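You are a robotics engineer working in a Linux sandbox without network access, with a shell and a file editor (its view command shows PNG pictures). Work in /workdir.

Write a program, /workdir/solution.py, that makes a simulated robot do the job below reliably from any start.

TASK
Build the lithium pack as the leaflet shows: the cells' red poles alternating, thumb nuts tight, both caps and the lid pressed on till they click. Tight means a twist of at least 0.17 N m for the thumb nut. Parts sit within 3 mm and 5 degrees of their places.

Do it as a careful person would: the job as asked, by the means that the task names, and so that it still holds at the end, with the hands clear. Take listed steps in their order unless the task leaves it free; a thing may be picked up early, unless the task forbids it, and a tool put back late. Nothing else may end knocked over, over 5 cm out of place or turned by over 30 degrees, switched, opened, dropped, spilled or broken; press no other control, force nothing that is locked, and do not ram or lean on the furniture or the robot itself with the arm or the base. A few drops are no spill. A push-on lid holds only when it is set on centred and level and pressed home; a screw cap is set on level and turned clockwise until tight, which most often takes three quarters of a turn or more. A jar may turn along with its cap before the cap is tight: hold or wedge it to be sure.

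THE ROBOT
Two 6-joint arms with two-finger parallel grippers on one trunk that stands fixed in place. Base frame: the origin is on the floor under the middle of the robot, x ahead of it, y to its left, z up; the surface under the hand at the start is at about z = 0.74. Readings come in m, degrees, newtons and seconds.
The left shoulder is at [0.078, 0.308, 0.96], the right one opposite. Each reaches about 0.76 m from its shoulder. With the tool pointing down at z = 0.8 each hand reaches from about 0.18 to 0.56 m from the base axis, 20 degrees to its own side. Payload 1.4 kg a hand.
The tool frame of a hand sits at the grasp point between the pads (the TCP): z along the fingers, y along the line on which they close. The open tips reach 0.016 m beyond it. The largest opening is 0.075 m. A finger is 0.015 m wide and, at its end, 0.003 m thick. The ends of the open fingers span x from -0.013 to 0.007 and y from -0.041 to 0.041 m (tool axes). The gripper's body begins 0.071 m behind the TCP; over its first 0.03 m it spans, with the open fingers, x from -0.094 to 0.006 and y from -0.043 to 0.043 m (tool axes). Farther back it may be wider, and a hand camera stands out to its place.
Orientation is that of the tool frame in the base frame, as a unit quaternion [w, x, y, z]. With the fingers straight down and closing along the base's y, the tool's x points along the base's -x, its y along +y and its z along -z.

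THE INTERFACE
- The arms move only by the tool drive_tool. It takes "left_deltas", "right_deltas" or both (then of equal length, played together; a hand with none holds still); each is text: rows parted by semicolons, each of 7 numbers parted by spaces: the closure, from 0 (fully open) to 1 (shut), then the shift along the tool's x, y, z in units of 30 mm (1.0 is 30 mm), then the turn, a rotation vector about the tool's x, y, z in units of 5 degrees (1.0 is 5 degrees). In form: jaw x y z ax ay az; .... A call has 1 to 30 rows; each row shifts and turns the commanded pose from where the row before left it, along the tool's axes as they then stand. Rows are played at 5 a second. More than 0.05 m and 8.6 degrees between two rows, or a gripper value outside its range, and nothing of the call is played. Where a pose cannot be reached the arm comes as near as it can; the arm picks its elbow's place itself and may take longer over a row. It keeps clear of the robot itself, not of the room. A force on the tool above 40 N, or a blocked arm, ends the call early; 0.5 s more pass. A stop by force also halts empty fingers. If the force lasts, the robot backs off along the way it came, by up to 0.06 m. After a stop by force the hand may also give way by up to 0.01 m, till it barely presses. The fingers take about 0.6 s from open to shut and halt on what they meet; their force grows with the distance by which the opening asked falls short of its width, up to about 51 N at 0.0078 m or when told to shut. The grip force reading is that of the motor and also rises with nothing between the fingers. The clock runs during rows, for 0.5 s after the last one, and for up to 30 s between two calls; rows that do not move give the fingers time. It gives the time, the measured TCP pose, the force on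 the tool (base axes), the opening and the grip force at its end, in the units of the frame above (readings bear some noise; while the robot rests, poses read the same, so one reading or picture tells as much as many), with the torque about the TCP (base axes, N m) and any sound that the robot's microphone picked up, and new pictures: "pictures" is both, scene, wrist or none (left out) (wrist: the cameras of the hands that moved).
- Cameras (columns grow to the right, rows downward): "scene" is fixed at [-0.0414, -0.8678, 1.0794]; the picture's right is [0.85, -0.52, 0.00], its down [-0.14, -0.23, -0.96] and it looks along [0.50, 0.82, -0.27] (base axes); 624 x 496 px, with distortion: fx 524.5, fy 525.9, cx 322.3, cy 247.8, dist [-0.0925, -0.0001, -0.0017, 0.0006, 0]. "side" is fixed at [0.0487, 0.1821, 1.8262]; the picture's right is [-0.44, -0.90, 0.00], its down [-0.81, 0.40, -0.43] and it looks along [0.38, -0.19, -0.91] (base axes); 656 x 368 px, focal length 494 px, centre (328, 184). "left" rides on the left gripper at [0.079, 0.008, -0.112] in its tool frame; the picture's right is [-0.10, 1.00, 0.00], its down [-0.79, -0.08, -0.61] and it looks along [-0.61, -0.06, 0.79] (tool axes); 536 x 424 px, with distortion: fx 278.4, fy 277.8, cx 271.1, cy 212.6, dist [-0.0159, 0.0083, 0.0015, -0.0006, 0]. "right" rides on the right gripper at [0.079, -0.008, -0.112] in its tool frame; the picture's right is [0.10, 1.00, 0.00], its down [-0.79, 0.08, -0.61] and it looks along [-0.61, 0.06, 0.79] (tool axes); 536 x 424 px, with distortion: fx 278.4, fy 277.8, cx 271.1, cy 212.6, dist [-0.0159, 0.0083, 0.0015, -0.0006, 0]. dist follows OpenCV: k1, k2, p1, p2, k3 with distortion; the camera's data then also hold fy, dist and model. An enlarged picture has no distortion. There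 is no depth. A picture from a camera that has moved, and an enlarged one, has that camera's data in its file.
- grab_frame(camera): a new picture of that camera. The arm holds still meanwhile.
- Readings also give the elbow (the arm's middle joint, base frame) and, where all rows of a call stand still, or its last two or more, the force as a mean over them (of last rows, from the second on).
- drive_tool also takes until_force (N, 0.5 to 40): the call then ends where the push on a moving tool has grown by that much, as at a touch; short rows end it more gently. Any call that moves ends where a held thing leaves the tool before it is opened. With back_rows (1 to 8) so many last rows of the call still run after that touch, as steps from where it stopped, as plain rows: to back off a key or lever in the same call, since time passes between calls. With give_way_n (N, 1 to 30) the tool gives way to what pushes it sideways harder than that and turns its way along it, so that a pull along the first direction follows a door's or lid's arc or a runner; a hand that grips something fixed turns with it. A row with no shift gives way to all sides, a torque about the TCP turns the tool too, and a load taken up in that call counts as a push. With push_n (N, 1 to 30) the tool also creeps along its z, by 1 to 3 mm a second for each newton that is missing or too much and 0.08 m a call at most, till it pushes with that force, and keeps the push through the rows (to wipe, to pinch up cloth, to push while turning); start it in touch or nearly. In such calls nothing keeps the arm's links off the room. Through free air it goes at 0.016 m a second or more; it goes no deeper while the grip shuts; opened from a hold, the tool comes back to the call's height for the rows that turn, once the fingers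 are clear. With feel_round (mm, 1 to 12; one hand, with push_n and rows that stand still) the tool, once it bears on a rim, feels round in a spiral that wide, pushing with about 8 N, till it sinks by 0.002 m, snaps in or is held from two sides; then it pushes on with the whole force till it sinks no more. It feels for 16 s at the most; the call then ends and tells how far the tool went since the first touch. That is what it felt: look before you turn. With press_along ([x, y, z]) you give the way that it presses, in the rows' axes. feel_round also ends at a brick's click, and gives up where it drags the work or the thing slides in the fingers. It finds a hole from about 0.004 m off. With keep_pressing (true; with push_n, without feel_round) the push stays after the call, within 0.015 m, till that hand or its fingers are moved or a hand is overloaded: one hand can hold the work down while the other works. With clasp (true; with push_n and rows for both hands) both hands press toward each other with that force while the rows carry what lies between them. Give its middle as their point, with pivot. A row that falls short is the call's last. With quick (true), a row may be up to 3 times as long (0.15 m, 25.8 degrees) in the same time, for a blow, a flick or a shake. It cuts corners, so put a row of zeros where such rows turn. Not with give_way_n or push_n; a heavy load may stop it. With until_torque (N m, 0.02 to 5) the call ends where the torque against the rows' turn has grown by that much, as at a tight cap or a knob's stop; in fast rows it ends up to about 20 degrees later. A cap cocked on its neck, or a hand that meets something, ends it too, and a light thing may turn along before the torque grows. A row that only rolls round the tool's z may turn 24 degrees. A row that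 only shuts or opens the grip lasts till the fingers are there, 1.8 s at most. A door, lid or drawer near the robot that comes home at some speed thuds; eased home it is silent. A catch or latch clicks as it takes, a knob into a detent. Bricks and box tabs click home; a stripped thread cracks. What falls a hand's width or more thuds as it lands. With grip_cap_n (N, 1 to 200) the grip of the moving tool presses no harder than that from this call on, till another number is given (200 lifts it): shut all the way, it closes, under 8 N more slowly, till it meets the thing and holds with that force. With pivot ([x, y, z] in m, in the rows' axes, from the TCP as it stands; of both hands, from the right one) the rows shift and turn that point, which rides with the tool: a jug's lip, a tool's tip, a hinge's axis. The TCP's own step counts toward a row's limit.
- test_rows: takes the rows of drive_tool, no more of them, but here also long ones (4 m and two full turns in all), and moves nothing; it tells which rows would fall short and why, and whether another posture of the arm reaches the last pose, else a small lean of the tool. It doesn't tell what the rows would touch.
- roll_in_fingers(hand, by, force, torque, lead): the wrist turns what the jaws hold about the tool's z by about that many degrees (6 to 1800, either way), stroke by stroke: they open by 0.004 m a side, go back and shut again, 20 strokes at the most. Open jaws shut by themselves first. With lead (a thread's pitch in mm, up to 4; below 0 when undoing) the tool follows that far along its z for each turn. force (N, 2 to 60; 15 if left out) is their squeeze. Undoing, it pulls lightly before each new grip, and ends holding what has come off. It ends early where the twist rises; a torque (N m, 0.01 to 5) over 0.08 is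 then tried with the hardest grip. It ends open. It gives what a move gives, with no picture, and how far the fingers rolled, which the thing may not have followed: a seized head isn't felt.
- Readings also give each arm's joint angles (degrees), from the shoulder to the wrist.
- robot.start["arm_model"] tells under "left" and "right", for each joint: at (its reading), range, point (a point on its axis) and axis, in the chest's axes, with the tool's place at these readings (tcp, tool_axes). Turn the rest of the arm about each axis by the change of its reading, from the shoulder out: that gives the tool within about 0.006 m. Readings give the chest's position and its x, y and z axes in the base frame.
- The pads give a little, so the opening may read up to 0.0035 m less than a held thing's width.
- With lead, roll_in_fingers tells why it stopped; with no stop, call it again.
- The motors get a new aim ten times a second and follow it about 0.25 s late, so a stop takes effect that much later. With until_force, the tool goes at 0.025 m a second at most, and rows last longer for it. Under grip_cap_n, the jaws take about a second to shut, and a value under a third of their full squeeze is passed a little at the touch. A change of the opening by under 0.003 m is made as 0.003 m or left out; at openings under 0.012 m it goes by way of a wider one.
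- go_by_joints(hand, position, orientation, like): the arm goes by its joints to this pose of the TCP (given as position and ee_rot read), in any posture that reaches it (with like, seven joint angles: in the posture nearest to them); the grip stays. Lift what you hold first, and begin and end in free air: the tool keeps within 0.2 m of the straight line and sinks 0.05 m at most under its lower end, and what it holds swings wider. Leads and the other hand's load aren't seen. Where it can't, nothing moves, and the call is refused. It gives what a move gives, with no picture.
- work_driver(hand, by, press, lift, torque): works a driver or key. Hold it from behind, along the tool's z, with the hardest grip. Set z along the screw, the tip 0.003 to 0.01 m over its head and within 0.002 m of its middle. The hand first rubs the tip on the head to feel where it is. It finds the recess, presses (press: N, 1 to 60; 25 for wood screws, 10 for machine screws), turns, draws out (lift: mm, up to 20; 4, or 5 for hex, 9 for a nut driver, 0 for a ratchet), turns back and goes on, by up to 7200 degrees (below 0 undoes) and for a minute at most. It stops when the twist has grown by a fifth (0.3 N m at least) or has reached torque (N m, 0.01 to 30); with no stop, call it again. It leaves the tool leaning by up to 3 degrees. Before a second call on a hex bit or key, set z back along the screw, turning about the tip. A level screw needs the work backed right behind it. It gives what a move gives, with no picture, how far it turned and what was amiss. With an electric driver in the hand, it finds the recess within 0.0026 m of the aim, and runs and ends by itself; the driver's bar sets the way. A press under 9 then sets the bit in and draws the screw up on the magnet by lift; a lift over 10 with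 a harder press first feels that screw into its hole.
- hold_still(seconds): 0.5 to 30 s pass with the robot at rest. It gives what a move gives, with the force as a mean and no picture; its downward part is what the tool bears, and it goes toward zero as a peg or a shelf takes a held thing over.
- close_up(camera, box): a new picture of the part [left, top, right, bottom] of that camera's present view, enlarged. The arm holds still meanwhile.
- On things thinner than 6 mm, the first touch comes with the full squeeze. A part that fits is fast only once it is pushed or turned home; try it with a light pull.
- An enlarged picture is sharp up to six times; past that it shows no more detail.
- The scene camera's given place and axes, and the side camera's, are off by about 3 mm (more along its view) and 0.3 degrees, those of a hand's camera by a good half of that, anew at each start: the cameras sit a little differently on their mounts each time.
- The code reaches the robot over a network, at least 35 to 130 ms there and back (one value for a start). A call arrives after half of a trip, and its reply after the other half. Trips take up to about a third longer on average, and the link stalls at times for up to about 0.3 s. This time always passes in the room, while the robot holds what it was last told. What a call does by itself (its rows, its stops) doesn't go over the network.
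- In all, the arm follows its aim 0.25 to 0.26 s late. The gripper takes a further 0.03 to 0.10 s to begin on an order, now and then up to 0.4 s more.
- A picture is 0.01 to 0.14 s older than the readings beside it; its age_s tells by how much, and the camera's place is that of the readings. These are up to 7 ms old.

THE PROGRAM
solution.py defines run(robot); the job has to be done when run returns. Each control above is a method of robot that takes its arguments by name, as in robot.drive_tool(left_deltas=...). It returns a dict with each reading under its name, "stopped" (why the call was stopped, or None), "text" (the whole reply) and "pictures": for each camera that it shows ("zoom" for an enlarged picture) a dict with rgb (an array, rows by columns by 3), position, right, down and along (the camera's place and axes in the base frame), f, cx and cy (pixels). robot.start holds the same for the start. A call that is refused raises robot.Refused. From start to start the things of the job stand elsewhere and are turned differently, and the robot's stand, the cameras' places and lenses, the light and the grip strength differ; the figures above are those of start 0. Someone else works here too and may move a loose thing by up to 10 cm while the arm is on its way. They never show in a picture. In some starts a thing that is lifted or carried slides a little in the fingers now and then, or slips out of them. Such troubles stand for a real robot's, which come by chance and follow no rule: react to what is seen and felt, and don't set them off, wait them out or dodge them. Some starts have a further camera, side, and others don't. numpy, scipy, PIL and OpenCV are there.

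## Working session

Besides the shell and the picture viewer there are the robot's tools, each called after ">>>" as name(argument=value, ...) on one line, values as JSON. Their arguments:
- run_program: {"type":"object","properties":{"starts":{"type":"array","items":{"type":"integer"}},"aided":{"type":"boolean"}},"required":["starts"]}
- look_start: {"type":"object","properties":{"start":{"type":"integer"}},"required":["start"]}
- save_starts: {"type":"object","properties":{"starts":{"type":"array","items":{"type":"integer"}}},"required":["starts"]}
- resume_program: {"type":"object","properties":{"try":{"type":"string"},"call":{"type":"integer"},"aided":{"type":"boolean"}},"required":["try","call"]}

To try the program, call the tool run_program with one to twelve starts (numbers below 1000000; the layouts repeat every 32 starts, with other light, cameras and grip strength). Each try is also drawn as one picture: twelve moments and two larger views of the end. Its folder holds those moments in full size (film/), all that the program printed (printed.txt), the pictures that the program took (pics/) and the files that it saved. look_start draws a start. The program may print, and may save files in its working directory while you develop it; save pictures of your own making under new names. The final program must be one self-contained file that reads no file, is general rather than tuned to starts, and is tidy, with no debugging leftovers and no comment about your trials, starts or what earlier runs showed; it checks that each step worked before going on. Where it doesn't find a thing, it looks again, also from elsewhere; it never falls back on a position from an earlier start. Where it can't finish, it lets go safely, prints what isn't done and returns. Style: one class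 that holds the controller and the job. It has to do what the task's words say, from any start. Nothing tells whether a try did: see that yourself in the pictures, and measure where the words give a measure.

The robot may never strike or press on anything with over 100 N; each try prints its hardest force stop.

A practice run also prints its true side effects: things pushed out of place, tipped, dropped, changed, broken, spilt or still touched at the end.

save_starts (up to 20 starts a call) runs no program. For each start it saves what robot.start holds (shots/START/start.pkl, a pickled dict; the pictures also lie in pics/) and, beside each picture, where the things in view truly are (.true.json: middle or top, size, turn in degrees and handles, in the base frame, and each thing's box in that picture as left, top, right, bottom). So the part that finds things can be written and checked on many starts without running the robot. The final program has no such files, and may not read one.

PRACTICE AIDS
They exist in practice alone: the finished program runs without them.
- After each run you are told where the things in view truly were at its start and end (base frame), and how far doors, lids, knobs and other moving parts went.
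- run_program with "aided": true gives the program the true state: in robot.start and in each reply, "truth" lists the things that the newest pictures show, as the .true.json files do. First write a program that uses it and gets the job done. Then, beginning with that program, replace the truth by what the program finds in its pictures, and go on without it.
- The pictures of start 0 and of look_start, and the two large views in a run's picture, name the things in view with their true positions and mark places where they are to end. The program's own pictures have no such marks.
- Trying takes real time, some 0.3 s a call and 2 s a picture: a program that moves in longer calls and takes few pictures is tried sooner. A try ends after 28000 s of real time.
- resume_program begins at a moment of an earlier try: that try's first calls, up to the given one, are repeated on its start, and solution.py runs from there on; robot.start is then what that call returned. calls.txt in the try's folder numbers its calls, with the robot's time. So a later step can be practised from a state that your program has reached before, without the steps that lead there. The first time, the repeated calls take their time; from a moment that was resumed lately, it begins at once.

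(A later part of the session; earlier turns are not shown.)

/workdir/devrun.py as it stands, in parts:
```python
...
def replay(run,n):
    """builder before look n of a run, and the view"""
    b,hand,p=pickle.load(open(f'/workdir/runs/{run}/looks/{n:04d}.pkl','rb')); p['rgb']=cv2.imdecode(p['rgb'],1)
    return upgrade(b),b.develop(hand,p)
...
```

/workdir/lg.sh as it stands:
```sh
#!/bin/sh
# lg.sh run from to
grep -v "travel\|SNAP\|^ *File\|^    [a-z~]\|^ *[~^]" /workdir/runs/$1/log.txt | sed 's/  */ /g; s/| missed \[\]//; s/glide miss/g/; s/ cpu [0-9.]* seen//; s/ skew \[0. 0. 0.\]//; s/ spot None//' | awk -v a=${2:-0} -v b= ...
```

```bash
cd /workdir; cat t43.py; cat src/20_colour.py src/30_shapes.py; python3 t43.py 032_start32 1340 1346 1348 1351; ls runs/032_start32/pics | tail -3
```

```text
from off import *
from devrun import replay, overlay
run=sys.argv[1]; ims=[]
for n in map(int,sys.argv[2:]):
    b,v=replay(run,n); ims.append(cv2.resize(v.raw[:300],None,fx=1.2,fy=1.2,interpolation=cv2.INTER_CUBIC))
while len(ims)%3: ims.append(0*ims[0])
cv2.imwrite('tmp/a.png',np.vstack([np.hstack(ims[i:i+3]) for i in range(0,len(ims),3)])[:,:,::-1])
# ---------------------------------------------------------------- colours

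# Paints as mixtures over (log red/green, log blue/green, log brightness), relative to the table: mean, spread.
COLOURS = {
    "table": [(0.00, 0.00, 0.00, 0.022, 0.03, 0.19), (0.04, -0.04, -0.32, 0.025, 0.035, 0.23)],
    "blue": [(-0.06, 0.21, -0.08, 0.04, 0.045, 0.2), (-0.18, 0.37, -0.17, 0.06, 0.06, 0.26), (-0.37, 0.53, -0.19, 0.08, 0.07, 0.26)],
    "red": [(0.35, 0.11, 0.08, 0.12, 0.035, 0.16), (0.85, 0.12, -0.05, 0.2, 0.05, 0.18), (0.70, 0.00, -0.53, 0.16, 0.05, 0.2)],
    "dark": [(0.02, 0.01, -1.25, 0.03, 0.05, 0.26), (-0.02, 0.12, -0.86, 0.03, 0.045, 0.27), (-0.02, 0.13, -0.45, 0.03, 0.04, 0.2)],
    "yellow": [(0.17, -0.55, -0.29, 0.05, 0.08, 0.23), (0.15, -0.38, -0.35, 0.035, 0.07, 0.23), (0.03, -0.31, 0.05, 0.035, 0.08, 0.19)],
    "brown": [(0.36, -0.20, -0.28, 0.06, 0.035, 0.27), (0.47, -0.25, -0.54, 0.06, 0.04, 0.2), (0.20, -0.16, -0.25, 0.04, 0.045, 0.3)],
    "orange": [(0.62, -0.47, -0.19, 0.05, 0.06, 0.28), (0.53, -0.39, 0.04, 0.05, 0.07, 0.18)],
    "white": [(-0.04, 0.10, 0.25, 0.022, 0.03, 0.17), (0.00, 0.09, -0.12, 0.03, 0.03, 0.22)],
    "green": [(-0.18, 0.02, -0.61, 0.05, 0.06, 0.28), (-0.59, 0.02, -0.41, 0.14, 0.04, 0.2), (-0.44, -0.04, -0.81, 0.15, 0.04, 0.18)],
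}
PAINTS = list(COLOURS)
LEVELS, DIMMEST, BRIGHTEST = 64, np.log(0.08), np.log(2.4)


def colour_table():
    """For each quantised colour, how well each paint explains it (0 to 1)."""
    level = DIMMEST + (np.arange(LEVELS, dtype=np.float32) + 0.5) / LEVELS * (BRIGHTEST - DIMMEST)
    red, green, blue = (axis.ravel() for axis in np.meshgrid(level, level, level, indexing="ij"))
    features = np.c_[red - green, blue - green, np.maximum(np.maximum(red, green), blue)].astype(np.float32)
    odds = np.zeros((len(features), len(PAINTS)), np.float32)
    for k, paint in enumerate(PAINTS):
        for mean, spread in np.float32(COLOURS[paint]).reshape(-1, 2, 3):
            odds[:, k] += (1 + np.square((features - mean) / spread).sum(1) / 5) ** -4 / spread.prod()
    return (odds / (odds.max(1, keepdims=True) + 1)) ** 0.7


LIKENESS = colour_table()


def shades(rgb, table_colour):
    """Each pixel's row in LIKENESS."""
    level = np.log(np.arange(256)[:, None] / table_colour + np.exp(DIMMEST))
    level = np.clip((level - DIMMEST) / (BRIGHTEST - DIMMEST) * LEVELS, 0, LEVELS - 1).astype(np.int32)
    smooth = cv2.GaussianBlur(rgb, (0, 0), 0.7)
    return (level[smooth[..., 0], 0] * LEVELS + level[smooth[..., 1], 1]) * LEVELS + level[smooth[..., 2], 2]


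# ---------------------------------------------------------------- shapes (mm; origin under the middle)

def prism(low, high, paint):
    """A convex solid between two polygons: corners, face planes, and edges with their two faces."""
    corners, n = np.vstack([low, high]) * MM, len(low)
    i, j = np.arange(n), np.roll(np.arange(n), -1)
    normals = np.vstack([np.cross(corners[j + n] - corners[i], corners[i + n] - corners[j]),
                         np.cross(corners[i], corners[j]).sum(0), np.cross(corners[i + n], corners[j + n]).sum(0)])
    middles = np.vstack([(corners[i] + corners[j] + corners[i + n] + corners[j + n]) / 4, corners[0], corners[n]])
    normals *= (np.sign(((middles - corners.mean(0)) * normals).sum(1)) / norm(normals, axis=1))[:, None]
    edges = np.vstack([np.c_[i, j, i, 0 * i + n], np.c_[i + n, j + n, i, 0 * i + n + 1], np.c_[j, j + n, j, i]])
    facets = np.vstack([np.c_[i, j, j + n, i], np.c_[i, j + n, i + n, i], np.c_[0 * i, i, j, 0 * i + n],
                        np.c_[0 * i + n, i + n, j + n, 0 * i + n + 1]])
    return Record(corners=corners, normals=normals, offsets=(middles * normals).sum(1), edges=edges,
                  facets=facets, paint=PAINTS.index(paint))


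def rectangle(x0, x1, y0, y1, z):
    return np.array([(x0, y0, z), (x1, y0, z), (x1, y1, z), (x0, y1, z)])


def block(dx, dy, z0, z1, paint, x=0, y=0, taper=0):
    return prism(*(rectangle(x - dx / 2 + t, x + dx / 2 - t, y - dy / 2 + t, y + dy / 2 - t, z)
                   for z, t in ((z0, 0), (z1, taper))), paint)


def drum(width, z0, z1, paint, x=0, y=0, taper=0, sides=24):
    angle = np.arange(sides) * 2 * np.pi / sides
    return prism(*(np.c_[x + r * np.cos(angle), y + r * np.sin(angle), 0 * angle + z]
                   for z, r in ((z0, width / 2), (z1, width / 2 - taper))), paint)


def assemble(solids):
    """Joins solids into one shape, so that all its corners and edges are handled at once."""
    first = np.cumsum([0] + [len(s.corners) for s in solids])
    faces = np.cumsum([0] + [len(s.normals) for s in solids])
    return Record(solids=solids, first=first[:-1], corners=np.vstack([s.corners for s in solids]),
                  normals=np.vstack([s.normals for s in solids]), offsets=np.concatenate([s.offsets for s in solids]),
                  edges=np.vstack([s.edges + [c, c, f, f] for s, c, f in zip(solids, first, faces)]))


def skin(solids, count=90):
    """Points spread over the outer surface, as rows of place, normal, area and paint."""
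    dice, rows = np.random.default_rng(0), []
    for paint in {s.paint for s in solids}:
        mine = [s for s in solids if s.paint == paint]
        facets = np.vstack([s.corners[s.facets[:, :3]] for s in mine])
        normals = np.vstack([s.normals[s.facets[:, 3]] for s in mine])
        areas = norm(np.cross(facets[:, 1] - facets[:, 0], facets[:, 2] - facets[:, 0]), axis=1) / 2
        tries = 20 * count
        pick = dice.choice(len(areas), tries, p=areas / areas.sum())
        points = (dice.dirichlet(np.ones(3), tries)[..., None] * facets[pick]).sum(1)
        off = points + 0.6 * MM * normals[pick]
        outer = np.flatnonzero(~np.any([(off @ s.normals.T < s.offsets).all(1) for s in solids], 0))
        area = areas.sum() * len(outer) / tries
        kept = outer[:int(np.clip(area / 1e-4, count / 3, 3 * count)) if len(solids) > 3 else 2 * count]
        rows.append(np.c_[points[kept], normals[pick[kept]], np.full((len(kept), 2), [area / len(kept), paint])])
    return np.vstack(rows)


def case_solids():
    solids = [block(188, 90, 4, 5, "dark")]
    for side in (-1, 1):
        for dx, dy, x, y in ((195.2, 4, 0, side * 46.6), (4, 89.2, side * 95.6, 0)):
            solids += [block(dx, dy, 1.2, 67, "dark", x, y), block(dx, dy, 67, 68, "dark", x, y, taper=1)]
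        solids += [block(203, 3.9, 54, 57.5, "dark", 0, side * 50.55), block(3.9, 97.2, 54, 57.5, "dark", side * 99.55)]
        for x in BAYS:
            solids += [block(37, 4.1, 3, 66.7, "dark", x, side * 42.55), block(37, 4.1, 66.7, 68, "dark", x, side * 42.55, 1.3)]
    for k, x in enumerate(BAYS):
        solids += [block(30, 0.5, 17.7, 45.7, ("red", "dark")[k % 2], x, -48.85), block(16.6, 0.1, 29.7, 33.7, "white", x, -49.15)]
        solids += [block(4, 0.1, 23.4, 40, "white", x, -49.16)] * (k % 2 == 0)
    return solids


def cell_solids():
    solids = [block(36, 80, 1.5, 100, "blue"), block(32, 75.6, 100, 100.5, "white")]
    for side, paint in ((-1, "red"), (1, "dark")):
        solids += [block(29.6, 26.7, 100.5, 102.5, paint, 0, side * 24.5), drum(17, 102.5, 105, "white", 0, side * 25),
                   drum(6, 105, 115, "white", 0, side * 25, sides=12)]
    return solids


def cap_solids(paint):
    return [drum(22, 0.8, 18.5, paint), drum(22, 18.5, 21, paint, taper=1), drum(20, 21, 22, paint, taper=2.5)]


def gripper_solids(opening):
    """The fingers and the part of the body that the hand camera sees."""
    half, solids = opening / MM / 2, []
    for side in (-1, 1):
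        cuts = [rectangle(back, front, side * (half + inner), side * (half + outer), z) for back, front, inner, outer, z in
                ((-7, 5.2, 0.4, 3.25, 15.65), (-30.7, 5.7, 1.15, 7.5, -11), (-73.7, 6, 4.9, 26.6, -58))]
        solids += [prism(cuts[0], cuts[1], "dark"), prism(cuts[1], cuts[2], "dark")]
    return solids + [block(106, max(2 * half + 52, 96), -125, -57, "dark", -45)]


BAYS = (-75, -25, 25, 75)
SOLIDS = {
    "case": case_solids(),
    "cell": cell_solids(),
    "rack": [block(168, 100, 0.5, 8, "brown")] + [block(6, 96, 8, 20, "brown", x + dx) for x in (-55, 0, 55) for dx in (-10, 10)],
    "lid": [block(79.4, 14.4, 87.3, 111, "green")],
    "spacer": [block(12, 88, 0, 62, "yellow")] + [block(8, 5.7, 62, 62.05, "dark", 0, y) for y in range(-36, 37, 9)],
    "bar": [block(72.4, 20.3, 0.5, 2, "brown"), block(17, 20.5, 2, 12.5, "orange"), block(17, 20.5, 12.5, 14, "orange", taper=1.5)]
    + [drum(7, 2, 2.05, "table", x, sides=16) for x in (-25, 25)],
    "nut": [drum(15, 1, 13, "yellow"), drum(21.5, 13, 24, "yellow")],
    "red cap": cap_solids("red"),
    "black cap": cap_solids("dark"),
    "body": [block(330, 900, 785, 836, "dark")],
}
# How a kind is first spotted: its telling paint, the place of that patch and the patch's radius.
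SIGNS = {"case": ("dark", (0, 0, 40), 50), "cell": ("red", (0, -24.5, 102.5), 14), "rack": ("yellow", (0, 0, 50), 50),
         "lid": ("green", (0, 0, 100), 22), "spacer": ("yellow", (0, 0, 35), 30), "bar": ("orange", (0, 0, 10), 10),
         "nut": ("yellow", (0, 0, 16), 11), "red cap": ("red", (0, 0, 12), 11), "black cap": ("dark", (0, 0, 12), 11)}
LOST_SIGNS = SIGNS | {"cell": ("blue", (0, 0, 50), 40)}
# What stands in the way of a hand: boxes of length, width, foot, top, x and y.
BOXES = {
    "case": [(203, 12, 0, 68, 0, y) for y in (-46.5, 46.5)] + [(8, 105, 0, 68, x, 0) for x in (-97.5, 97.5)],
    "cell": [(36, 80, 0, 104, 0, 0)] + [(6, 6, 104, 115, 0, y) for y in (-25, 25)],
    "rack": [(168, 100, 0, 20, 0, 0)],
    "lid": [(205, 107, 0, 87, 0, 0), (80, 14, 87, 111, 0, 0)],
    "spacer": [(12, 88, 0, 62, 0, 0)],
    "bar": [(72, 20, 0, 2, 0, 0), (17, 20, 2, 14, 0, 0)],
    "nut": [(20, 20, 0, 24, 0, 0)],
    "red cap": [(20, 20, 0, 22, 0, 0)],
    "black cap": [(20, 20, 0, 22, 0, 0)],
    "pack": [(203, 105, 0, 68, 0, 0), (186, 80, 68, 135, 0, 0)],
    "body": [(340, 920, 530, 856, 0, 0), (120, 120, 700, 1700, 0, 0)] + [(120, 120, 800, 1400, 60, y) for y in (-300, 300)],
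}
# How high a fallen part lies on other things.
DECKS = {"rack": 10, "cell": 105, "lid": 87}
ROUND = ("nut", "red cap", "black cap")
SMALL = ROUND + ("bar",)
TOPPLING = SMALL + ("spacer", "cell")


def hand_balls(opening):
    """The hand as balls in the tool frame, like the camera's SIGHT: rows of centre and radius."""
    half, balls = opening / MM / 2, []
    for z, back, thick in ((14, -7, 3.5), (8, -12, 4), (0, -19, 5), (-10, -28, 7), (-22, -39, 12), (-36, -52, 17), (-52, -68, 24)):
        for x in np.linspace(6 - thick / 2, back + thick / 2, 3 if z > -5 else 4):
            balls += [(x, side * (half + thick / 2), z, thick / 2) for side in (-1, 1)]
    wide = max(half + 12, 32)
    balls += [(x, y, -80, 16) for x in (-80, -55, -30, -8) for y in np.linspace(-wide, wide, 4)]
    balls += [(-44, 0, z, 36) for z in (-115, -150, -185)] + [(x, 0, -125, 8) for x in (10, 30, 50, 70)] + [(90, 0, -122, 20)]
    return np.array(balls) * MM


CORE = np.array([[0, 0, 0.011, 0]])
SIGHT = np.linspace((0.079, 0, -0.112, 0.004), (0.012, 0, -0.002, 0.004), 12)


def box_points(boxes):
    """A held thing as points along the edges of its boxes."""
    points = []
    for dx, dy, z0, z1, x, y in boxes:
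        steps = [np.linspace(a, b, int((b - a) / 25) + 2) for a, b in ((x - dx / 2, x + dx / 2), (y - dy / 2, y + dy / 2), (z0, z1))]
        points += [p for p in product(*steps) if sum(v in (s[0], s[-1]) for v, s in zip(p, steps)) >= 2]
    return np.array(points) * MM


BOUNDS = {kind: np.percentile(box_points(boxes), (0, 100), 0) for kind, boxes in BOXES.items()}


def footprint(kind, poses):
    """The middle and the half edges of the box round a kind, seen from above."""
    low, high = BOUNDS[kind]
    return apply(poses, (low + high)[None] / 2)[..., 0, :2], poses[..., :2, :3] * (high - low) / 2


def apart(kind, poses, other_kind, other_pose):
    """The gap between two footprints; about zero where they overlap."""
    (middle, edges), (other_middle, other_edges) = footprint(kind, poses), footprint(other_kind, other_pose)
    ways = np.concatenate(np.broadcast_arrays(poses[..., :2, :3], other_pose[:2, :3]), -1)
    edges = np.concatenate(np.broadcast_arrays(edges, other_edges), -1)
    return (abs((middle - other_middle)[..., None, :] @ ways)[..., 0, :] - abs(np.swapaxes(edges, -1, -2) @ ways).sum(-2)).max(-1)
990_right.png
996_right.json
996_right.png
```

View /workdir/tmp/a.png

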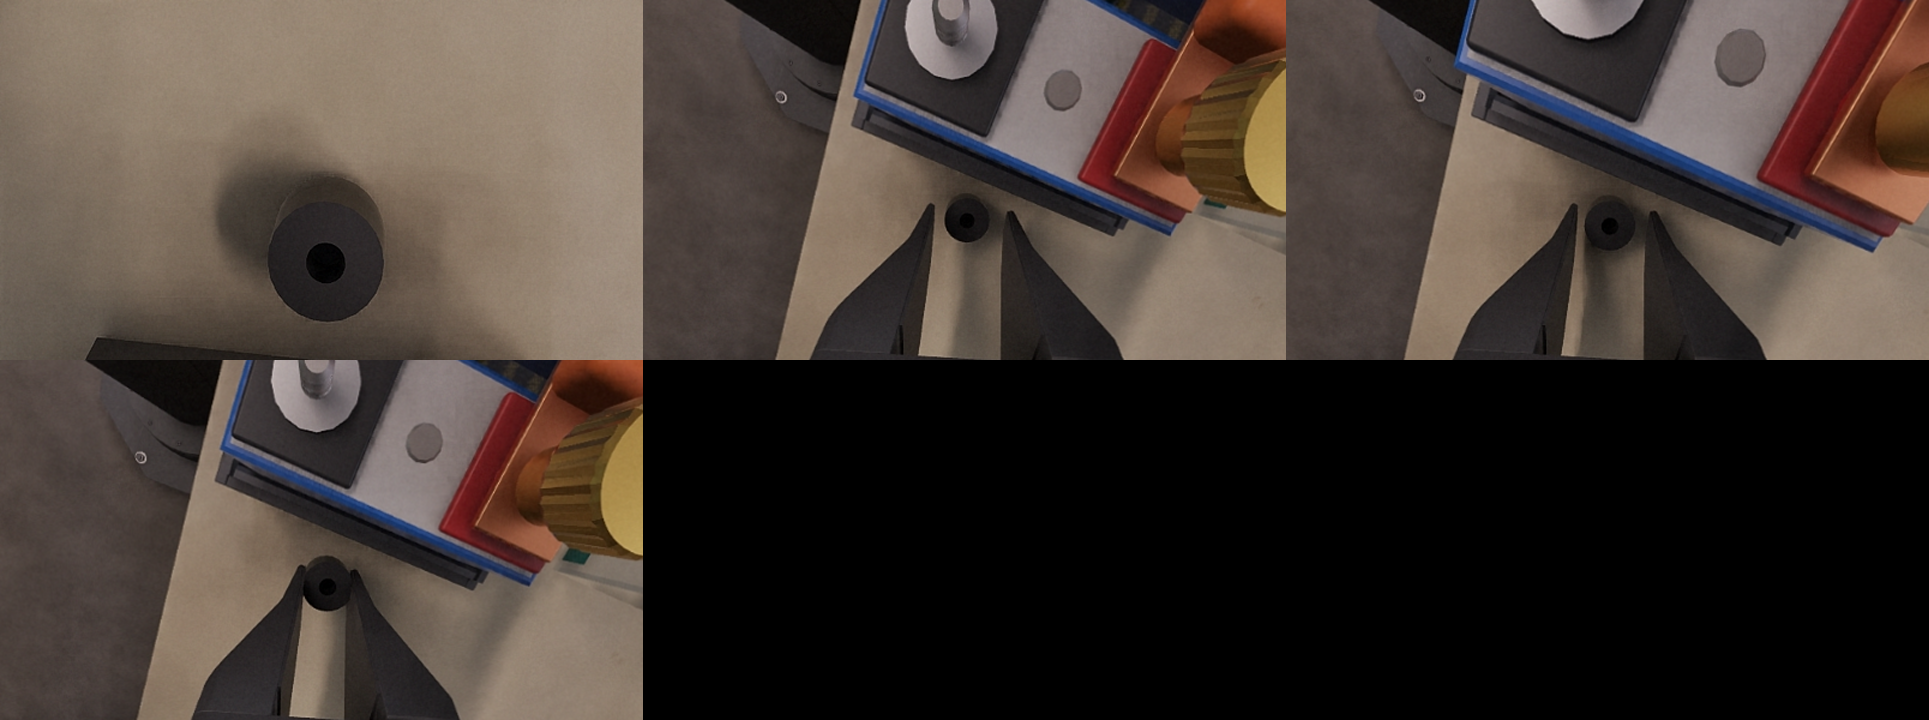

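```bash
cd /workdir; cat src/40_picture.py; cat t42.py off.py
```

```text
# ---------------------------------------------------------------- pictures

def project(lens, points):
    return points[..., :2] / np.maximum(points[..., 2:], 1e-3) * lens[:2] + lens[2:]


def pick(image, pixels):
    """An image's values at the nearest pixels, and which of them lie inside it."""
    column, row = np.moveaxis(np.rint(np.clip(pixels, -9, 9999)).astype(np.int32), -1, 0)
    height, width = image.shape[:2]
    inside = (column >= 0) & (column < width) & (row >= 0) & (row < height)
    return image[np.clip(row, 0, height - 1), np.clip(column, 0, width - 1)], inside


def render(lens, window, items, scale=1):
    """Casts rays at (shape, pose) items: owner, paint and inverse depth of each pixel of a window."""
    lens, (low, high) = lens * scale, np.ceil(np.multiply(window, scale)).astype(int)
    size = tuple(high - low)[::-1]
    scene = Record(low=low, scale=scale, owner=np.full(size, -1, np.int8), paint=np.zeros(size, np.int8), near=np.zeros(size, np.float32))
    columns, rows = (((np.arange(low[k], high[k]) - lens[2 + k]) / lens[k]).astype(np.float32) for k in (0, 1))
    for number, (shape, pose) in enumerate(items):
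        pixels = np.clip(project(lens, apply(pose, shape.corners)) - low, -1, 9999)
        starts = np.maximum(np.minimum.reduceat(pixels, shape.first).astype(int), 0)
        ends = np.minimum(np.maximum.reduceat(pixels, shape.first).astype(int) + 1, high - low)
        for k in np.flatnonzero((ends > starts).all(1)):
            solid, (x0, y0), (x1, y1) = shape.solids[k], starts[k], ends[k]
            normals = solid.normals @ pose[:3, :3].T
            offsets = solid.offsets + normals @ pose[:3, 3] + 1e-9
            slopes = (normals / offsets[:, None]).astype(np.float32)[..., None, None]
            near = slopes[:, 0] * columns[x0:x1] + (slopes[:, 1] * rows[y0:y1, None] + slopes[:, 2])
            enter, leave = near[offsets < 0].min(0, initial=1e3), near[offsets > 0].max(0, initial=0)
            box = np.s_[y0:y1, x0:x1]
            hit = (enter >= leave) & (enter > scene.near[box])
            scene.near[box][hit], scene.owner[box][hit], scene.paint[box][hit] = enter[hit], number, solid.paint
    return scene


def outline(view, shape, pose, scene, blocked, reach):
    """Points on a shape's visible edges, with their normals in the picture and the paints on both sides.

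    The shape is the scene's first item.  A point is sharp where the paint changes across it."""
    facing = shape.normals @ inv(pose)[:3, 3] > shape.offsets
    left, right = facing[shape.edges[:, 2]], facing[shape.edges[:, 3]]
    crease = (shape.normals[shape.edges[:, 2]] * shape.normals[shape.edges[:, 3]]).sum(1) < 0.85
    edges = shape.edges[(left != right) | (left & crease)]
    pixels = project(view.lens, apply(pose, shape.corners))
    along = pixels[edges[:, 1]] - pixels[edges[:, 0]]
    length = norm(along, axis=1) + 1e-9
    counts = np.clip(np.rint(length / 5), 1, 100).astype(int) * (length > 1)
    which = np.repeat(np.arange(len(edges)), counts)
    share = ((np.arange(len(which)) - np.repeat(np.cumsum(counts) - counts, counts) + 0.5) / counts[which])[:, None]
    points = shape.corners[edges[which, 0]] * (1 - share) + shape.corners[edges[which, 1]] * share
    normals = along[which, ::-1] * [-1, 1] / length[which, None]
    seen = apply(pose, points)
    pixels = project(view.lens, seen)[:, None]
    across = (pixels + SIDES[:, None] * max(1, reach / 8) * normals[:, None]) * scene.scale - scene.low
    beside = pixels * scene.scale - scene.low + [[-1.1], [1.1]] * normals[:, None]
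    paints, inside = pick(scene.paint, across)
    sharp = np.ptp(pick(scene.paint, beside)[0], axis=1) > 0
    keep = (inside.all(1) & (pick(scene.owner, beside)[0] == 0).any(1) & (sharp | (np.ptp(paints[:, 2:6], axis=1) == 0))
            & (pick(scene.near, beside)[0].min(1) * (seen[:, 2] * (1 - 1.5 / scene.scale / view.lens[0]) - 0.4 * MM) < 1)
            & ~pick(blocked, pixels + [[-reach - 1], [0], [reach + 1]] * normals[:, None])[0].any(1))
    return Record(points=points[keep], normals=normals[keep], paints=paints[keep], sharp=sharp[keep])


SIDES = np.array([-4.3, -3.3, -2.3, -1.3, 1.3, 2.3, 3.3, 4.3])
NEARNESS = np.array([0.15, 0.25, 0.3, 0.3])


def find_edges(view, marks, pose, reach):
    """Where the picture's edge lies along each normal (pixels), and whether one was found.

    The paints choose the edge, and the steepest change of colour near it gives its exact place."""
    pixels, normals = project(view.lens, apply(pose, marks.points))[:, None], marks.normals[:, None]
    step = max(1, reach / 8)
    half = int(np.ceil(reach / step))
    profile = pick(view.shades, pixels + np.arange(-half - 4, half + 5)[:, None] * step * normals)[0]
    profile = profile[:, np.arange(2 * half + 1)[:, None] + np.rint(SIDES).astype(int) + 4]
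    likeness = LIKENESS[profile, marks.paints[:, None]]
    inner = np.maximum(marks.paints[:, 3], marks.paints[:, 4])[:, None, None]
    likeness = np.where(marks.paints[:, None] == 0, (likeness + 1 - LIKENESS[profile, inner]) / 2, likeness)
    merit = (likeness[..., :4] @ NEARNESS) * (likeness[..., 4:] @ NEARNESS[::-1]) * (1 - np.linspace(-0.5, 0.5, 2 * half + 1)**2)
    chosen = marks.sharp & (merit.max(1) > 0.25)
    found, shift = chosen | (reach < 4), chosen * (merit.argmax(1) - half) * step
    fine = np.arange(-4, 4.1, 0.5)
    line = pixels + (shift[:, None] + fine * step)[..., None] * normals
    colours = sum(cv2.remap(view.rgb, (line + side * normals[..., ::-1] * [1, -1]).astype(np.float32), None,
                            cv2.INTER_LINEAR, borderMode=cv2.BORDER_REPLICATE) for side in (-1.5, -0.5, 0.5, 1.5)) / 4
    slope, fine = norm(colours[:, 2:] - colours[:, :-2], axis=2), fine[1:-1]
    row, peak = np.arange(len(slope)), (slope * np.exp(-fine**2 / 12))[:, 1:-1].argmax(1) + 1
    for _ in range(2):
        peak = np.clip(peak + np.sign(slope[row, peak + 1] - slope[row, peak - 1]).astype(int)
                       * (slope[row, peak] < np.maximum(slope[row, peak + 1], slope[row, peak - 1])), 1, len(fine) - 2)
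    before, top, after = slope[row, peak - 1], slope[row, peak], slope[row, peak + 1]
    found &= (top >= before) & (top >= after) & (top > np.where(marks.sharp, 9, 4))
    shift = shift + step * (fine[peak] + 0.25 * (before - after) / np.minimum(before - 2 * top + after, -1e-6))
    return shift + (pixels * normals).sum((1, 2)), found


def agreement(view, points, poses, blocked):
    """How many pixels a thing explains at each pose, less those it contradicts, and how many it covers."""
    seen = apply(poses, points[:, :3])
    eyes = -(poses[..., None, :3, 3] @ poses[..., :3, :3])[..., 0, :]
    facing = np.maximum(eyes @ points[:, 3:6].T - (points[:, :3] * points[:, 3:6]).sum(1), 0)
    shade, inside = pick(np.where(blocked, -1, view.shades), project(view.lens, seen))
    area = facing * points[:, 6] * view.lens[0]**2 / np.maximum(seen[..., 2], 0.03)**3
    covered = area * (inside & (shade >= 0))
    return (covered * (LIKENESS[shade, points[:, 7].astype(int)] - 0.4)).sum(-1), covered.sum(-1), area.sum(-1)


def best_step(merit, spread, count=500):
    """The small motion of most merit, by ever narrower random sampling within a covariance."""
    dice = np.random.default_rng(0)
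    values, vectors = np.linalg.eigh(spread)
    basis, best = vectors * np.sqrt(np.maximum(values, 0)), np.zeros((1, 6))
    for width in (1, 0.35, 0.15, 0.07, 0.03):
        tries = np.vstack([best, best[dice.integers(len(best), size=count)] + width * dice.normal(size=(count, 6))])
        scores = merit(tries @ basis.T)
        best, count = tries[np.argsort(-scores + 0.004 * abs(scores) * np.square(tries).sum(1))[:12]], 160
    return basis @ best[0]


from off import *
import devrun
from devrun import replay, overlay
run=sys.argv[1]; name=sys.argv[2]; ims=[]
for n in map(int,sys.argv[3:]):
    b,v=replay(run,n); t=[t for t in b.things if t.name==name][0]
    b.prepare(v); 
    orig=b.align
    def al(view,thing,*a):
        f=orig(view,thing,*a); print(n,thing.name,None if f is None else (f.count,round(f.quality,2),round(f.weakest,2))); return f
    b.align=al
    print(b.track(v,t))
    ims.append(overlay(b,v))
cv2.imwrite('tmp/a.png',np.hstack(ims)[:,:,::-1])
"""offline helpers: run make_out on saved surveys, draw overlays"""
import os; os.environ['OPENBLAS_NUM_THREADS']='1'
import sys, pickle, json, time, glob, types
sys.path.insert(0,'/workdir')
import numpy as np, cv2, pack
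from pack import *
from PIL import Image
KIND={'cell case':'case','lithium cell':'cell','air spacer':'spacer','bus bar':'bar','thumb nut':'nut'}
def truth(k):
    t=json.load(open(f'/workdir/shots/{k%32}/pics/000_scene.true.json'))
    return t
def load(path,cls=pack.PackBuilder):
    start,pics=pickle.load(open(path,'rb'))
    b=cls(types.SimpleNamespace(start=start))
    views=[]
    for name,p,op in pics:
        h=b.hands[name=='right']; h.opening=op
        views.append(b.develop(h,p))
    return b,views
def overlay(b,view,scale=1.5,prep=True,things=None):
    if prep: b.prepare(view)
    img=cv2.resize(view.raw,None,fx=scale,fy=scale,interpolation=cv2.INTER_CUBIC).copy()
    fingers=Record(name="fingers", kind="fingers", parent=view.hand, pose=np.eye(4), columns=None)
    for t in (things or b.others())+[fingers]:
        pose=inv(view.hand.camera)@b.world(t)
        if pose[2,3]<0.02: continue
        m=b.marks(view,t,pose,1)
        if m is None: continue
        px=(project(view.lens,apply(pose,m.points))+0.5)*scale-0.5
        col=(0,255,0) if t in view.seen else (255,0,255)
        for (x,y),s in zip(px,m.sharp):
            cv2.circle(img,(int(round(x*16)),int(round(y*16))),10 if s else 4,col if s else (0,200,255),-1,cv2.LINE_AA,4)
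    return img
def sheet(imgs,cols,path):
    h=max(i.shape[0] for i in imgs); w=max(i.shape[1] for i in imgs)
    rows=-(-len(imgs)//cols); out=np.zeros((rows*h,cols*w,3),np.uint8)
    for n,i in enumerate(imgs):
        out[n//cols*h:n//cols*h+i.shape[0],n%cols*w:n%cols*w+i.shape[1]]=i
    Image.fromarray(out).save(path)
def yaw(p): return np.degrees(np.arctan2(p[1,0],p[0,0]))
def report(b,k,verbose=True):
    T=truth(k)['things']; out=[]; worst=0
    for t in b.things:
        if not t.known: out.append(f'{t.name}:MISSING'); continue
        p=b.world(t); c=[x for x in T if KIND.get(x['name'])==t.kind]
        if not c: out.append(f'{t.name}:({p[0,3]:.3f},{p[1,3]:.3f},{yaw(p):.0f})'); continue
        x=min(c,key=lambda x:norm(np.array(x['centre'][:2])-p[:2,3])); d=(p[:2,3]-x['centre'][:2])*1000
        per=180 if t.kind in('bar','spacer') else 360
        dy=0 if t.kind=='nut' else (yaw(p)-x['yaw']+per/2)%per-per/2
        if norm(d)>25: out.append(f'{t.name}:?({p[0,3]:.3f},{p[1,3]:.3f})')
        elif verbose or norm(d)>5 or abs(dy)>3: out.append(f'{t.name}:[{d[0]:.0f},{d[1]:.0f},{dy:.0f}]')
    return ' '.join(out)
def surveys():
    return sorted(glob.glob('/workdir/runs/*/survey.pkl'),key=lambda p:int(p.split('start')[1].split('/')[0]))
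def number(path): return int(path.split('start')[1].split('/')[0])
def score(b,k):
    """errors after removing a common planar motion"""
    T=truth(k)['things']; pairs=[]; out=[]
    for t in b.things:
        if not t.known: out.append(f'NO:{t.name}'); continue
        p=b.world(t); c=[x for x in T if KIND.get(x['name'])==t.kind]
        if not c:
            if t.kind!='rack': out.append(f'{t.kind[0]}({p[0,3]:.2f},{p[1,3]:.2f})')
            continue
        x=min(c,key=lambda x:norm(np.array(x['centre'][:2])-p[:2,3]))
        if norm(p[:2,3]-x['centre'][:2])>0.035: out.append(f'{t.kind}?({p[0,3]:.2f},{p[1,3]:.2f})'); continue
        pairs.append((t,p,x))
    P=np.array([p[:2,3] for _,p,_ in pairs]); Q=np.array([x['centre'][:2] for _,_,x in pairs])
    m=(P-Q).mean(0); a=P-P.mean(0); c=Q-Q.mean(0); th=np.arctan2((c[:,0]*a[:,1]-c[:,1]*a[:,0]).sum(),(a*c).sum())
    R=np.array([[np.cos(th),-np.sin(th)],[np.sin(th),np.cos(th)]]); e=norm(a-c@R.T,axis=1)*1000
    for (t,p,x),d in zip(pairs,e):
        per=180 if t.kind in('bar','spacer') else 360
        dy=0 if t.kind=='nut' else (yaw(p)-np.degrees(th)-x['yaw']+per/2)%per-per/2
        if d>6 or abs(dy)>3: out.append(f'{t.name}[{d:.0f}mm,{dy:.0f}deg]')
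    return f'{k}: n={len(pairs)} bias({m[0]*1000:.0f},{m[1]*1000:.0f},{np.degrees(th):.1f}) rms {np.sqrt((e**2).mean()):.1f} '+' '.join(out)+f' table {np.round(b.table,3).tolist()}'
```

```bash
cd /workdir; ./lg.sh 032_start37 1080 1250 150 | grep -v " look \| g \[" | head -60; echo; ./lg.sh 032_start36 688 850 150 | grep -v " look \| g \[" | head -90
```

```text
1080 1384.4 DROP red cap 19 [ 466. -258.2 856.2] in case [-202.3 -71.9 116.2]
1081 1386.0 TROUBLE the held thing left the tool
1081 1386.0 recover
1081 1386.0 empty right
1082 1387.0 forget red cap 19
1082 1387.0 search 
1082 1387.0 look_at 
1083 1388.3 jaws 75.0 -> 75.0 0.1
1083 1388.3 anchor right
1087 1392.7 forget red cap 19
1087 1392.7 RESTS red cap 19 [ 462.4 -313.8 762. ] axis [-0. 0. -1.]
1087 1392.7 fill red cap at (-75, -25)
1087 1392.7 take [right red cap 19 tilt 40 g16 cost 26.9 spot [0.514, -0.305]]
1088 1395.5 jaws 32.0 -> 32.4 0.0
1090 1400.3 line_up right red cap 19 0.0015
1093 1403.0 line_up right red cap 19 0.0012
1095 1404.1 jaws 0.0 -> 20.4 59.0
1095 1404.1 lift right 0.026
1097 1405.3 set_down [right red cap 19 tilt 40 g16 cost 26.9 spot [0.514, -0.305]]
1101 1413.5 release right 
1101 1413.5 bear right 0
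1103 1415.2 jaws 32.0 -> 32.4 0.1
1103 1415.2 withdraw right red cap 19
1105 1416.3 fill red cap at (-75, -25)
1105 1416.3 take [right red cap 19 tilt nan g10 cost 16.8 spot [0.516, -0.245]]
1106 1418.8 jaws 32.0 -> 32.4 0.0
1108 1422.2 line_up right red cap 19 0.0015
1111 1425.0 line_up right red cap 19 0.0012
1113 1426.1 jaws 0.0 -> 20.4 59.3
1113 1426.1 lift right 0.026
1115 1427.3 set_down [right red cap 19 tilt nan g10 cost 16.8 spot [0.516, -0.245]]
1119 1433.4 release right 
1119 1433.4 bear right 0
1121 1435.2 jaws 32.0 -> 32.4 0.0
1121 1435.2 withdraw right red cap 19
1123 1436.3 fill red cap at (-75, -25)
1123 1436.3 take [right red cap 19 tilt -45 g7 cost 10.6 spot [0.508, -0.243]]
1124 1439.2 jaws 32.0 -> 32.4 0.1
1127 1447.6 line_up right red cap 19 0.0015
1131 1451.0 line_up right red cap 19 0.0012
1138 1456.1 jaws 0.0 -> 19.5 59.3
1138 1456.1 lift right 0.026
1140 1457.2 set_down [right red cap 19 tilt -45 g7 cost 10.6 spot [0.508, -0.243]]
1144 1464.9 release right 
1144 1464.9 bear right 0
1146 1466.9 jaws 32.0 -> 32.4 0.1
1146 1466.9 withdraw right red cap 19
1148 1468.0 fill red cap at (-75, -25)
1148 1468.0 take [right red cap 19 tilt 0 g1 cost 0.0]
1149 1469.1 jaws 32.0 -> 32.4 0.1
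1152 1476.8 line_up right red cap 19 0.0015
1155 1479.7 line_up right red cap 19 0.0012
1158 1481.6 jaws 0.0 -> 20.1 58.4
1158 1481.6 lift right 0.026
1160 1482.8 insert [right red cap 19 tilt 0 g1 cost 0.0] red cap at (-75, -25)
1162 1486.2 line_up right red cap 19 0.0006 
1166 1489.1 forget spacer 7
1167 1489.1 forget spacer 7
1182 1501.8 LANDED red cap [ 0.4 -2.2 10.8] tilt 0.7 RIM
1183 1501.8 line_up right red cap 19 0.0006 

 688 969.5 DROP red cap 19 [ 338.3 -196.4 823.8] in case [-302.7 -108. 83.4]
 689 971.1 TROUBLE the held thing left the tool
 689 971.1 recover
 689 971.1 empty right
 690 972.1 forget red cap 19
 690 972.1 search 
 690 972.1 look_at 
 691 973.4 jaws 75.0 -> 74.8 0.1
 691 973.4 anchor right
 695 976.8 forget red cap 19
 695 976.8 RESTS red cap 19 [ 334.1 -208.3 762. ] axis [-0. 0. -1.]
 695 976.8 fill red cap at (-75, -25)
 695 976.8 take [right red cap 19 tilt -45 g17 cost 21.5 spot [0.34, -0.246]]
 696 979.6 jaws 32.0 -> 32.5 0.1
 698 981.8 line_up right red cap 19 0.0015
 701 984.6 line_up right red cap 19 0.0012
 703 985.8 jaws 0.0 -> 20.3 51.9
 703 985.8 lift right 0.026
 705 987.0 set_down [right red cap 19 tilt -45 g17 cost 21.5 spot [0.34, -0.246]]
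 713 998.5 lift right 0.03
 715 1000.0 TROUBLE something lies on the spot on the table
 715 1000.0 recover
 715 1000.0 empty right
 716 1001.2 set_down [right red cap 19 tilt -45 g17 cost 19.8 spot [0.275, -0.249]]
 725 1016.4 lift right 0.03
 727 1017.9 TROUBLE something lies on the spot on the table
 727 1017.9 recover
 727 1017.9 empty right
 728 1019.0 set_down [right red cap 19 tilt -45 g17 cost 19.4 spot [0.281, -0.306]]
 737 1036.7 lift right 0.03
 739 1038.1 TROUBLE something lies on the spot on the table
 739 1038.1 recover
 739 1038.1 empty right
 740 1039.3 set_down [right red cap 19 tilt -45 g17 cost 19.8 spot [0.34, -0.271]]
 749 1054.8 lift right 0.03
 751 1056.3 TROUBLE something lies on the spot on the table
 751 1056.3 recover
 751 1056.3 empty right
 752 1057.5 set_down [right red cap 19 tilt -45 g17 cost 19.3 spot [0.292, -0.276]]
 761 1072.9 lift right 0.03
 763 1074.3 TROUBLE something lies on the spot on the table
 763 1074.3 recover
 763 1074.3 empty right
 764 1075.5 set_down [right red cap 19 tilt -45 g17 cost 19.6 spot [0.337, -0.212]]
 772 1084.4 lift right 0.03
 774 1085.8 TROUBLE something lies on the spot on the table
 774 1085.8 recover
 774 1085.8 empty right
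 775 1087.0 set_down [right red cap 19 tilt -45 g17 cost 19.6 spot [0.261, -0.223]]
 784 1101.3 lift right 0.03
 786 1102.7 TROUBLE something lies on the spot on the table
 786 1102.7 recover
 786 1102.7 empty right
 787 1103.9 set_down [right red cap 19 tilt -45 g17 cost 19.6 spot [0.321, -0.181]]
 788 1106.5 ! drive_tool {} None ['the right forearm leant on something, up to 26 N']
 788 1106.5 TROUBLE the right arm fell short
 788 1106.5 recover
 788 1106.5 empty right
 789 1107.5 ! drive_tool {} None ['the right forearm leant on something, up to 25 N']
 789 1107.5 set_down [right red cap 19 tilt -45 g17 cost 19.6 spot [0.352, -0.171]]
 789 1107.5 anchor right
 790 1108.9 ! go_by_joints {'hand': 'right', 'position': [0.31119999999999987, -0.19450000000000017, 0.8129], 'orientation': [0.28783842407459465, 0.6
 799 1123.9 lift right 0.03
 801 1125.3 TROUBLE something lies on the spot on the table
 801 1125.3 recover
 801 1125.3 empty right
 802 1126.5 set_down [right red cap 19 tilt -45 g17 cost 20.1 spot [0.279, -0.251]]
 811 1142.7 lift right 0.03
 813 1144.1 TROUBLE something lies on the spot on the table
 813 1144.1 recover
 813 1144.1 empty right
 814 1145.3 set_down [right red cap 19 tilt -45 g17 cost 19.3 spot [0.313, -0.241]]
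 822 1154.1 lift right 0.03
 824 1155.6 TROUBLE something lies on the spot on the table
 824 1155.6 recover
 824 1155.6 empty right
 825 1156.8 set_down [right red cap 19 tilt -45 g17 cost 20.4 spot [0.225, -0.391]]
 834 1172.2 lift right 0.03
 836 1173.6 TROUBLE something lies on the spot on the table
 836 1173.6 recover
 836 1173.6 empty right
 837 1174.8 set_down [right red cap 19 tilt -45 g17 cost 20.0 spot [0.242, -0.304]]
 846 1191.8 lift right 0.03
 848 1193.3 TROUBLE something lies on the spot on the table
 848 1193.3 GIVEUP red cap at (-75, -25) something lies on the spot on the table
 848 1193.3 fill black cap at (75, -25)
 848 1193.3 set_down [right black cap 20 tilt 0 g1 cost 7.3 spot [0.225, -0.183]]
 848 1193.3 Traceback (most recent call last):
AttributeError: 'types.SimpleNamespace' object has no attribute 'grasp'
```

```bash
cd /workdir; ./lg.sh 032_start36 705 716 190; ./lg.sh 032_start36 787 790 250; python3 t43.py 032_start37 1087 1092 1104 1122 1147 1157; cp tmp/a.png tmp/b.png; python3 t43.py 032_start36 695 704 707 714;
```

```text
 705 987.0 look right blackcap20 redcap19 lid6  in hand [-0. 0. 0.7 0. 0. -0. ]
 705 987.0 set_down [right red cap 19 tilt -45 g17 cost 21.5 spot [0.34, -0.246]]
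 707 992.7 look right redcap19  in hand [ 0.1 0. 0.5 0. 0.1 -0. ]
 708 994.0 g [-0.8 0.4 5. ] [ 0.3 0.1 -0.1] F [-3.4 1.1 2.9] z 22.0
 709 994.9 g [-0.6 0.4 5.7] [0.5 0.5 0. ] F [-3. 2.2 5.1] z 22.7
 710 995.7 g [-0.2 0.8 6. ] [-0.1 0.7 0.2] F [ 2.6 -1. 3.7] z 23.0
 711 996.5 g [-0.3 0.8 5.7] [-0. 0.8 0.2] F [-2.3 1. 7.2] z 22.7
 712 997.3 g [-0.5 0.9 5.5] [-0. 0.8 0.2] F [ 1. -0.4 7.7] z 22.5
 713 998.5 g [-0.2 0.8 15. ] [0. 1. 0.1] F [-3.1 0.2 12.8] z 22.0
 713 998.5 lift right 0.03
 714 1000.0 g [ -2.7 0.9 -13.4] [0.1 0.5 0.5] F [ 2.8 -0.6 -1.5] z 23.6
 715 1000.0 look right redcap19  in hand [ 0.2 0. 0.5 -0. 0.2 0. ]
 715 1000.0 TROUBLE something lies on the spot on the table
 715 1000.0 recover
 715 1000.0 empty right
 716 1001.2 set_down [right red cap 19 tilt -45 g17 cost 19.8 spot [0.275, -0.249]]
 787 1103.9 set_down [right red cap 19 tilt -45 g17 cost 19.6 spot [0.321, -0.181]]
 788 1106.5 ! drive_tool {} None ['the right forearm leant on something, up to 26 N']
 788 1106.5 TROUBLE the right arm fell short
 788 1106.5 recover
 788 1106.5 empty right
 789 1107.5 ! drive_tool {} None ['the right forearm leant on something, up to 25 N']
 789 1107.5 set_down [right red cap 19 tilt -45 g17 cost 19.6 spot [0.352, -0.171]]
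 789 1107.5 anchor right
 790 1108.9 ! go_by_joints {'hand': 'right', 'position': [0.31119999999999987, -0.19450000000000017, 0.8129], 'orientation': [0.28783842407459465, 0.6926112079294937, -0.6006628224612206, 0.2768445953773012], 'like': [44.0, 16.8, 0.0, 85.3, 77.8, 90.Traceback (most recent call last):
  File "/workdir/t43.py", line 5, in <module>
    b,v=replay(run,n); ims.append(cv2.resize(v.raw[:300],None,fx=1.2,fy=1.2,interpolation=cv2.INTER_CUBIC))
        ~~~~~~^^^^^^^
  File "/workdir/devrun.py", line 116, in replay
    b,hand,p=pickle.load(open(f'/workdir/runs/{run}/looks/{n:04d}.pkl','rb')); p['rgb']=cv2.imdecode(p['rgb'],1)
                         ~~~~^^^^^^^^^^^^^^^^^^^^^^^^^^^^^^^^^^^^^^^^^^^^^^^
FileNotFoundError: [Errno 2] No such file or directory: '/workdir/runs/032_start37/looks/1104.pkl'
Traceback (most recent call last):
  File "/workdir/t43.py", line 5, in <module>
    b,v=replay(run,n); ims.append(cv2.resize(v.raw[:300],None,fx=1.2,fy=1.2,interpolation=cv2.INTER_CUBIC))
        ~~~~~~^^^^^^^
  File "/workdir/devrun.py", line 116, in replay
    b,hand,p=pickle.load(open(f'/workdir/runs/{run}/looks/{n:04d}.pkl','rb')); p['rgb']=cv2.imdecode(p['rgb'],1)
                         ~~~~^^^^^^^^^^^^^^^^^^^^^^^^^^^^^^^^^^^^^^^^^^^^^^^
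FileNotFoundError: [Errno 2] No such file or directory: '/workdir/runs/032_start36/looks/0704.pkl'
```

```bash
cd /workdir; cat > t43.py <<'E'
from off import *
run=sys.argv[1]; ims=[]
have=sorted(int(f[:-4]) for f in os.listdir(f'runs/{run}/looks'))
for n in map(int,sys.argv[2:]):
    n=min(have,key=lambda h:abs(h-n))
    import devrun
    b,v=devrun.replay(run,n); im=cv2.resize(v.raw[:300],None,fx=1.0,fy=1.0,interpolation=cv2.INTER_CUBIC).copy()
    cv2.putText(im,str(n),(5,20),0,0.6,(255,255,0),2); ims.append(im)
while len(ims)%3: ims.append(0*ims[0])
cv2.imwrite('tmp/a.png',np.vstack([np.hstack(ims[i:i+3]) for i in range(0,len(ims),3)])[:,:,::-1])
E
python3 t43.py 032_start37 1087 1092 1105 1123 1148 1157; cp tmp/a.png tmp/b.png; python3 t43.py 032_start36 695 705 707; python3 -c "
import cv2,numpy as np
cv2.imwrite('tmp/a.png',np.vstack([cv2.imread('tmp/b.png'),cv2.imread('tmp/a.png')]))"
```

```text
(no output)
```

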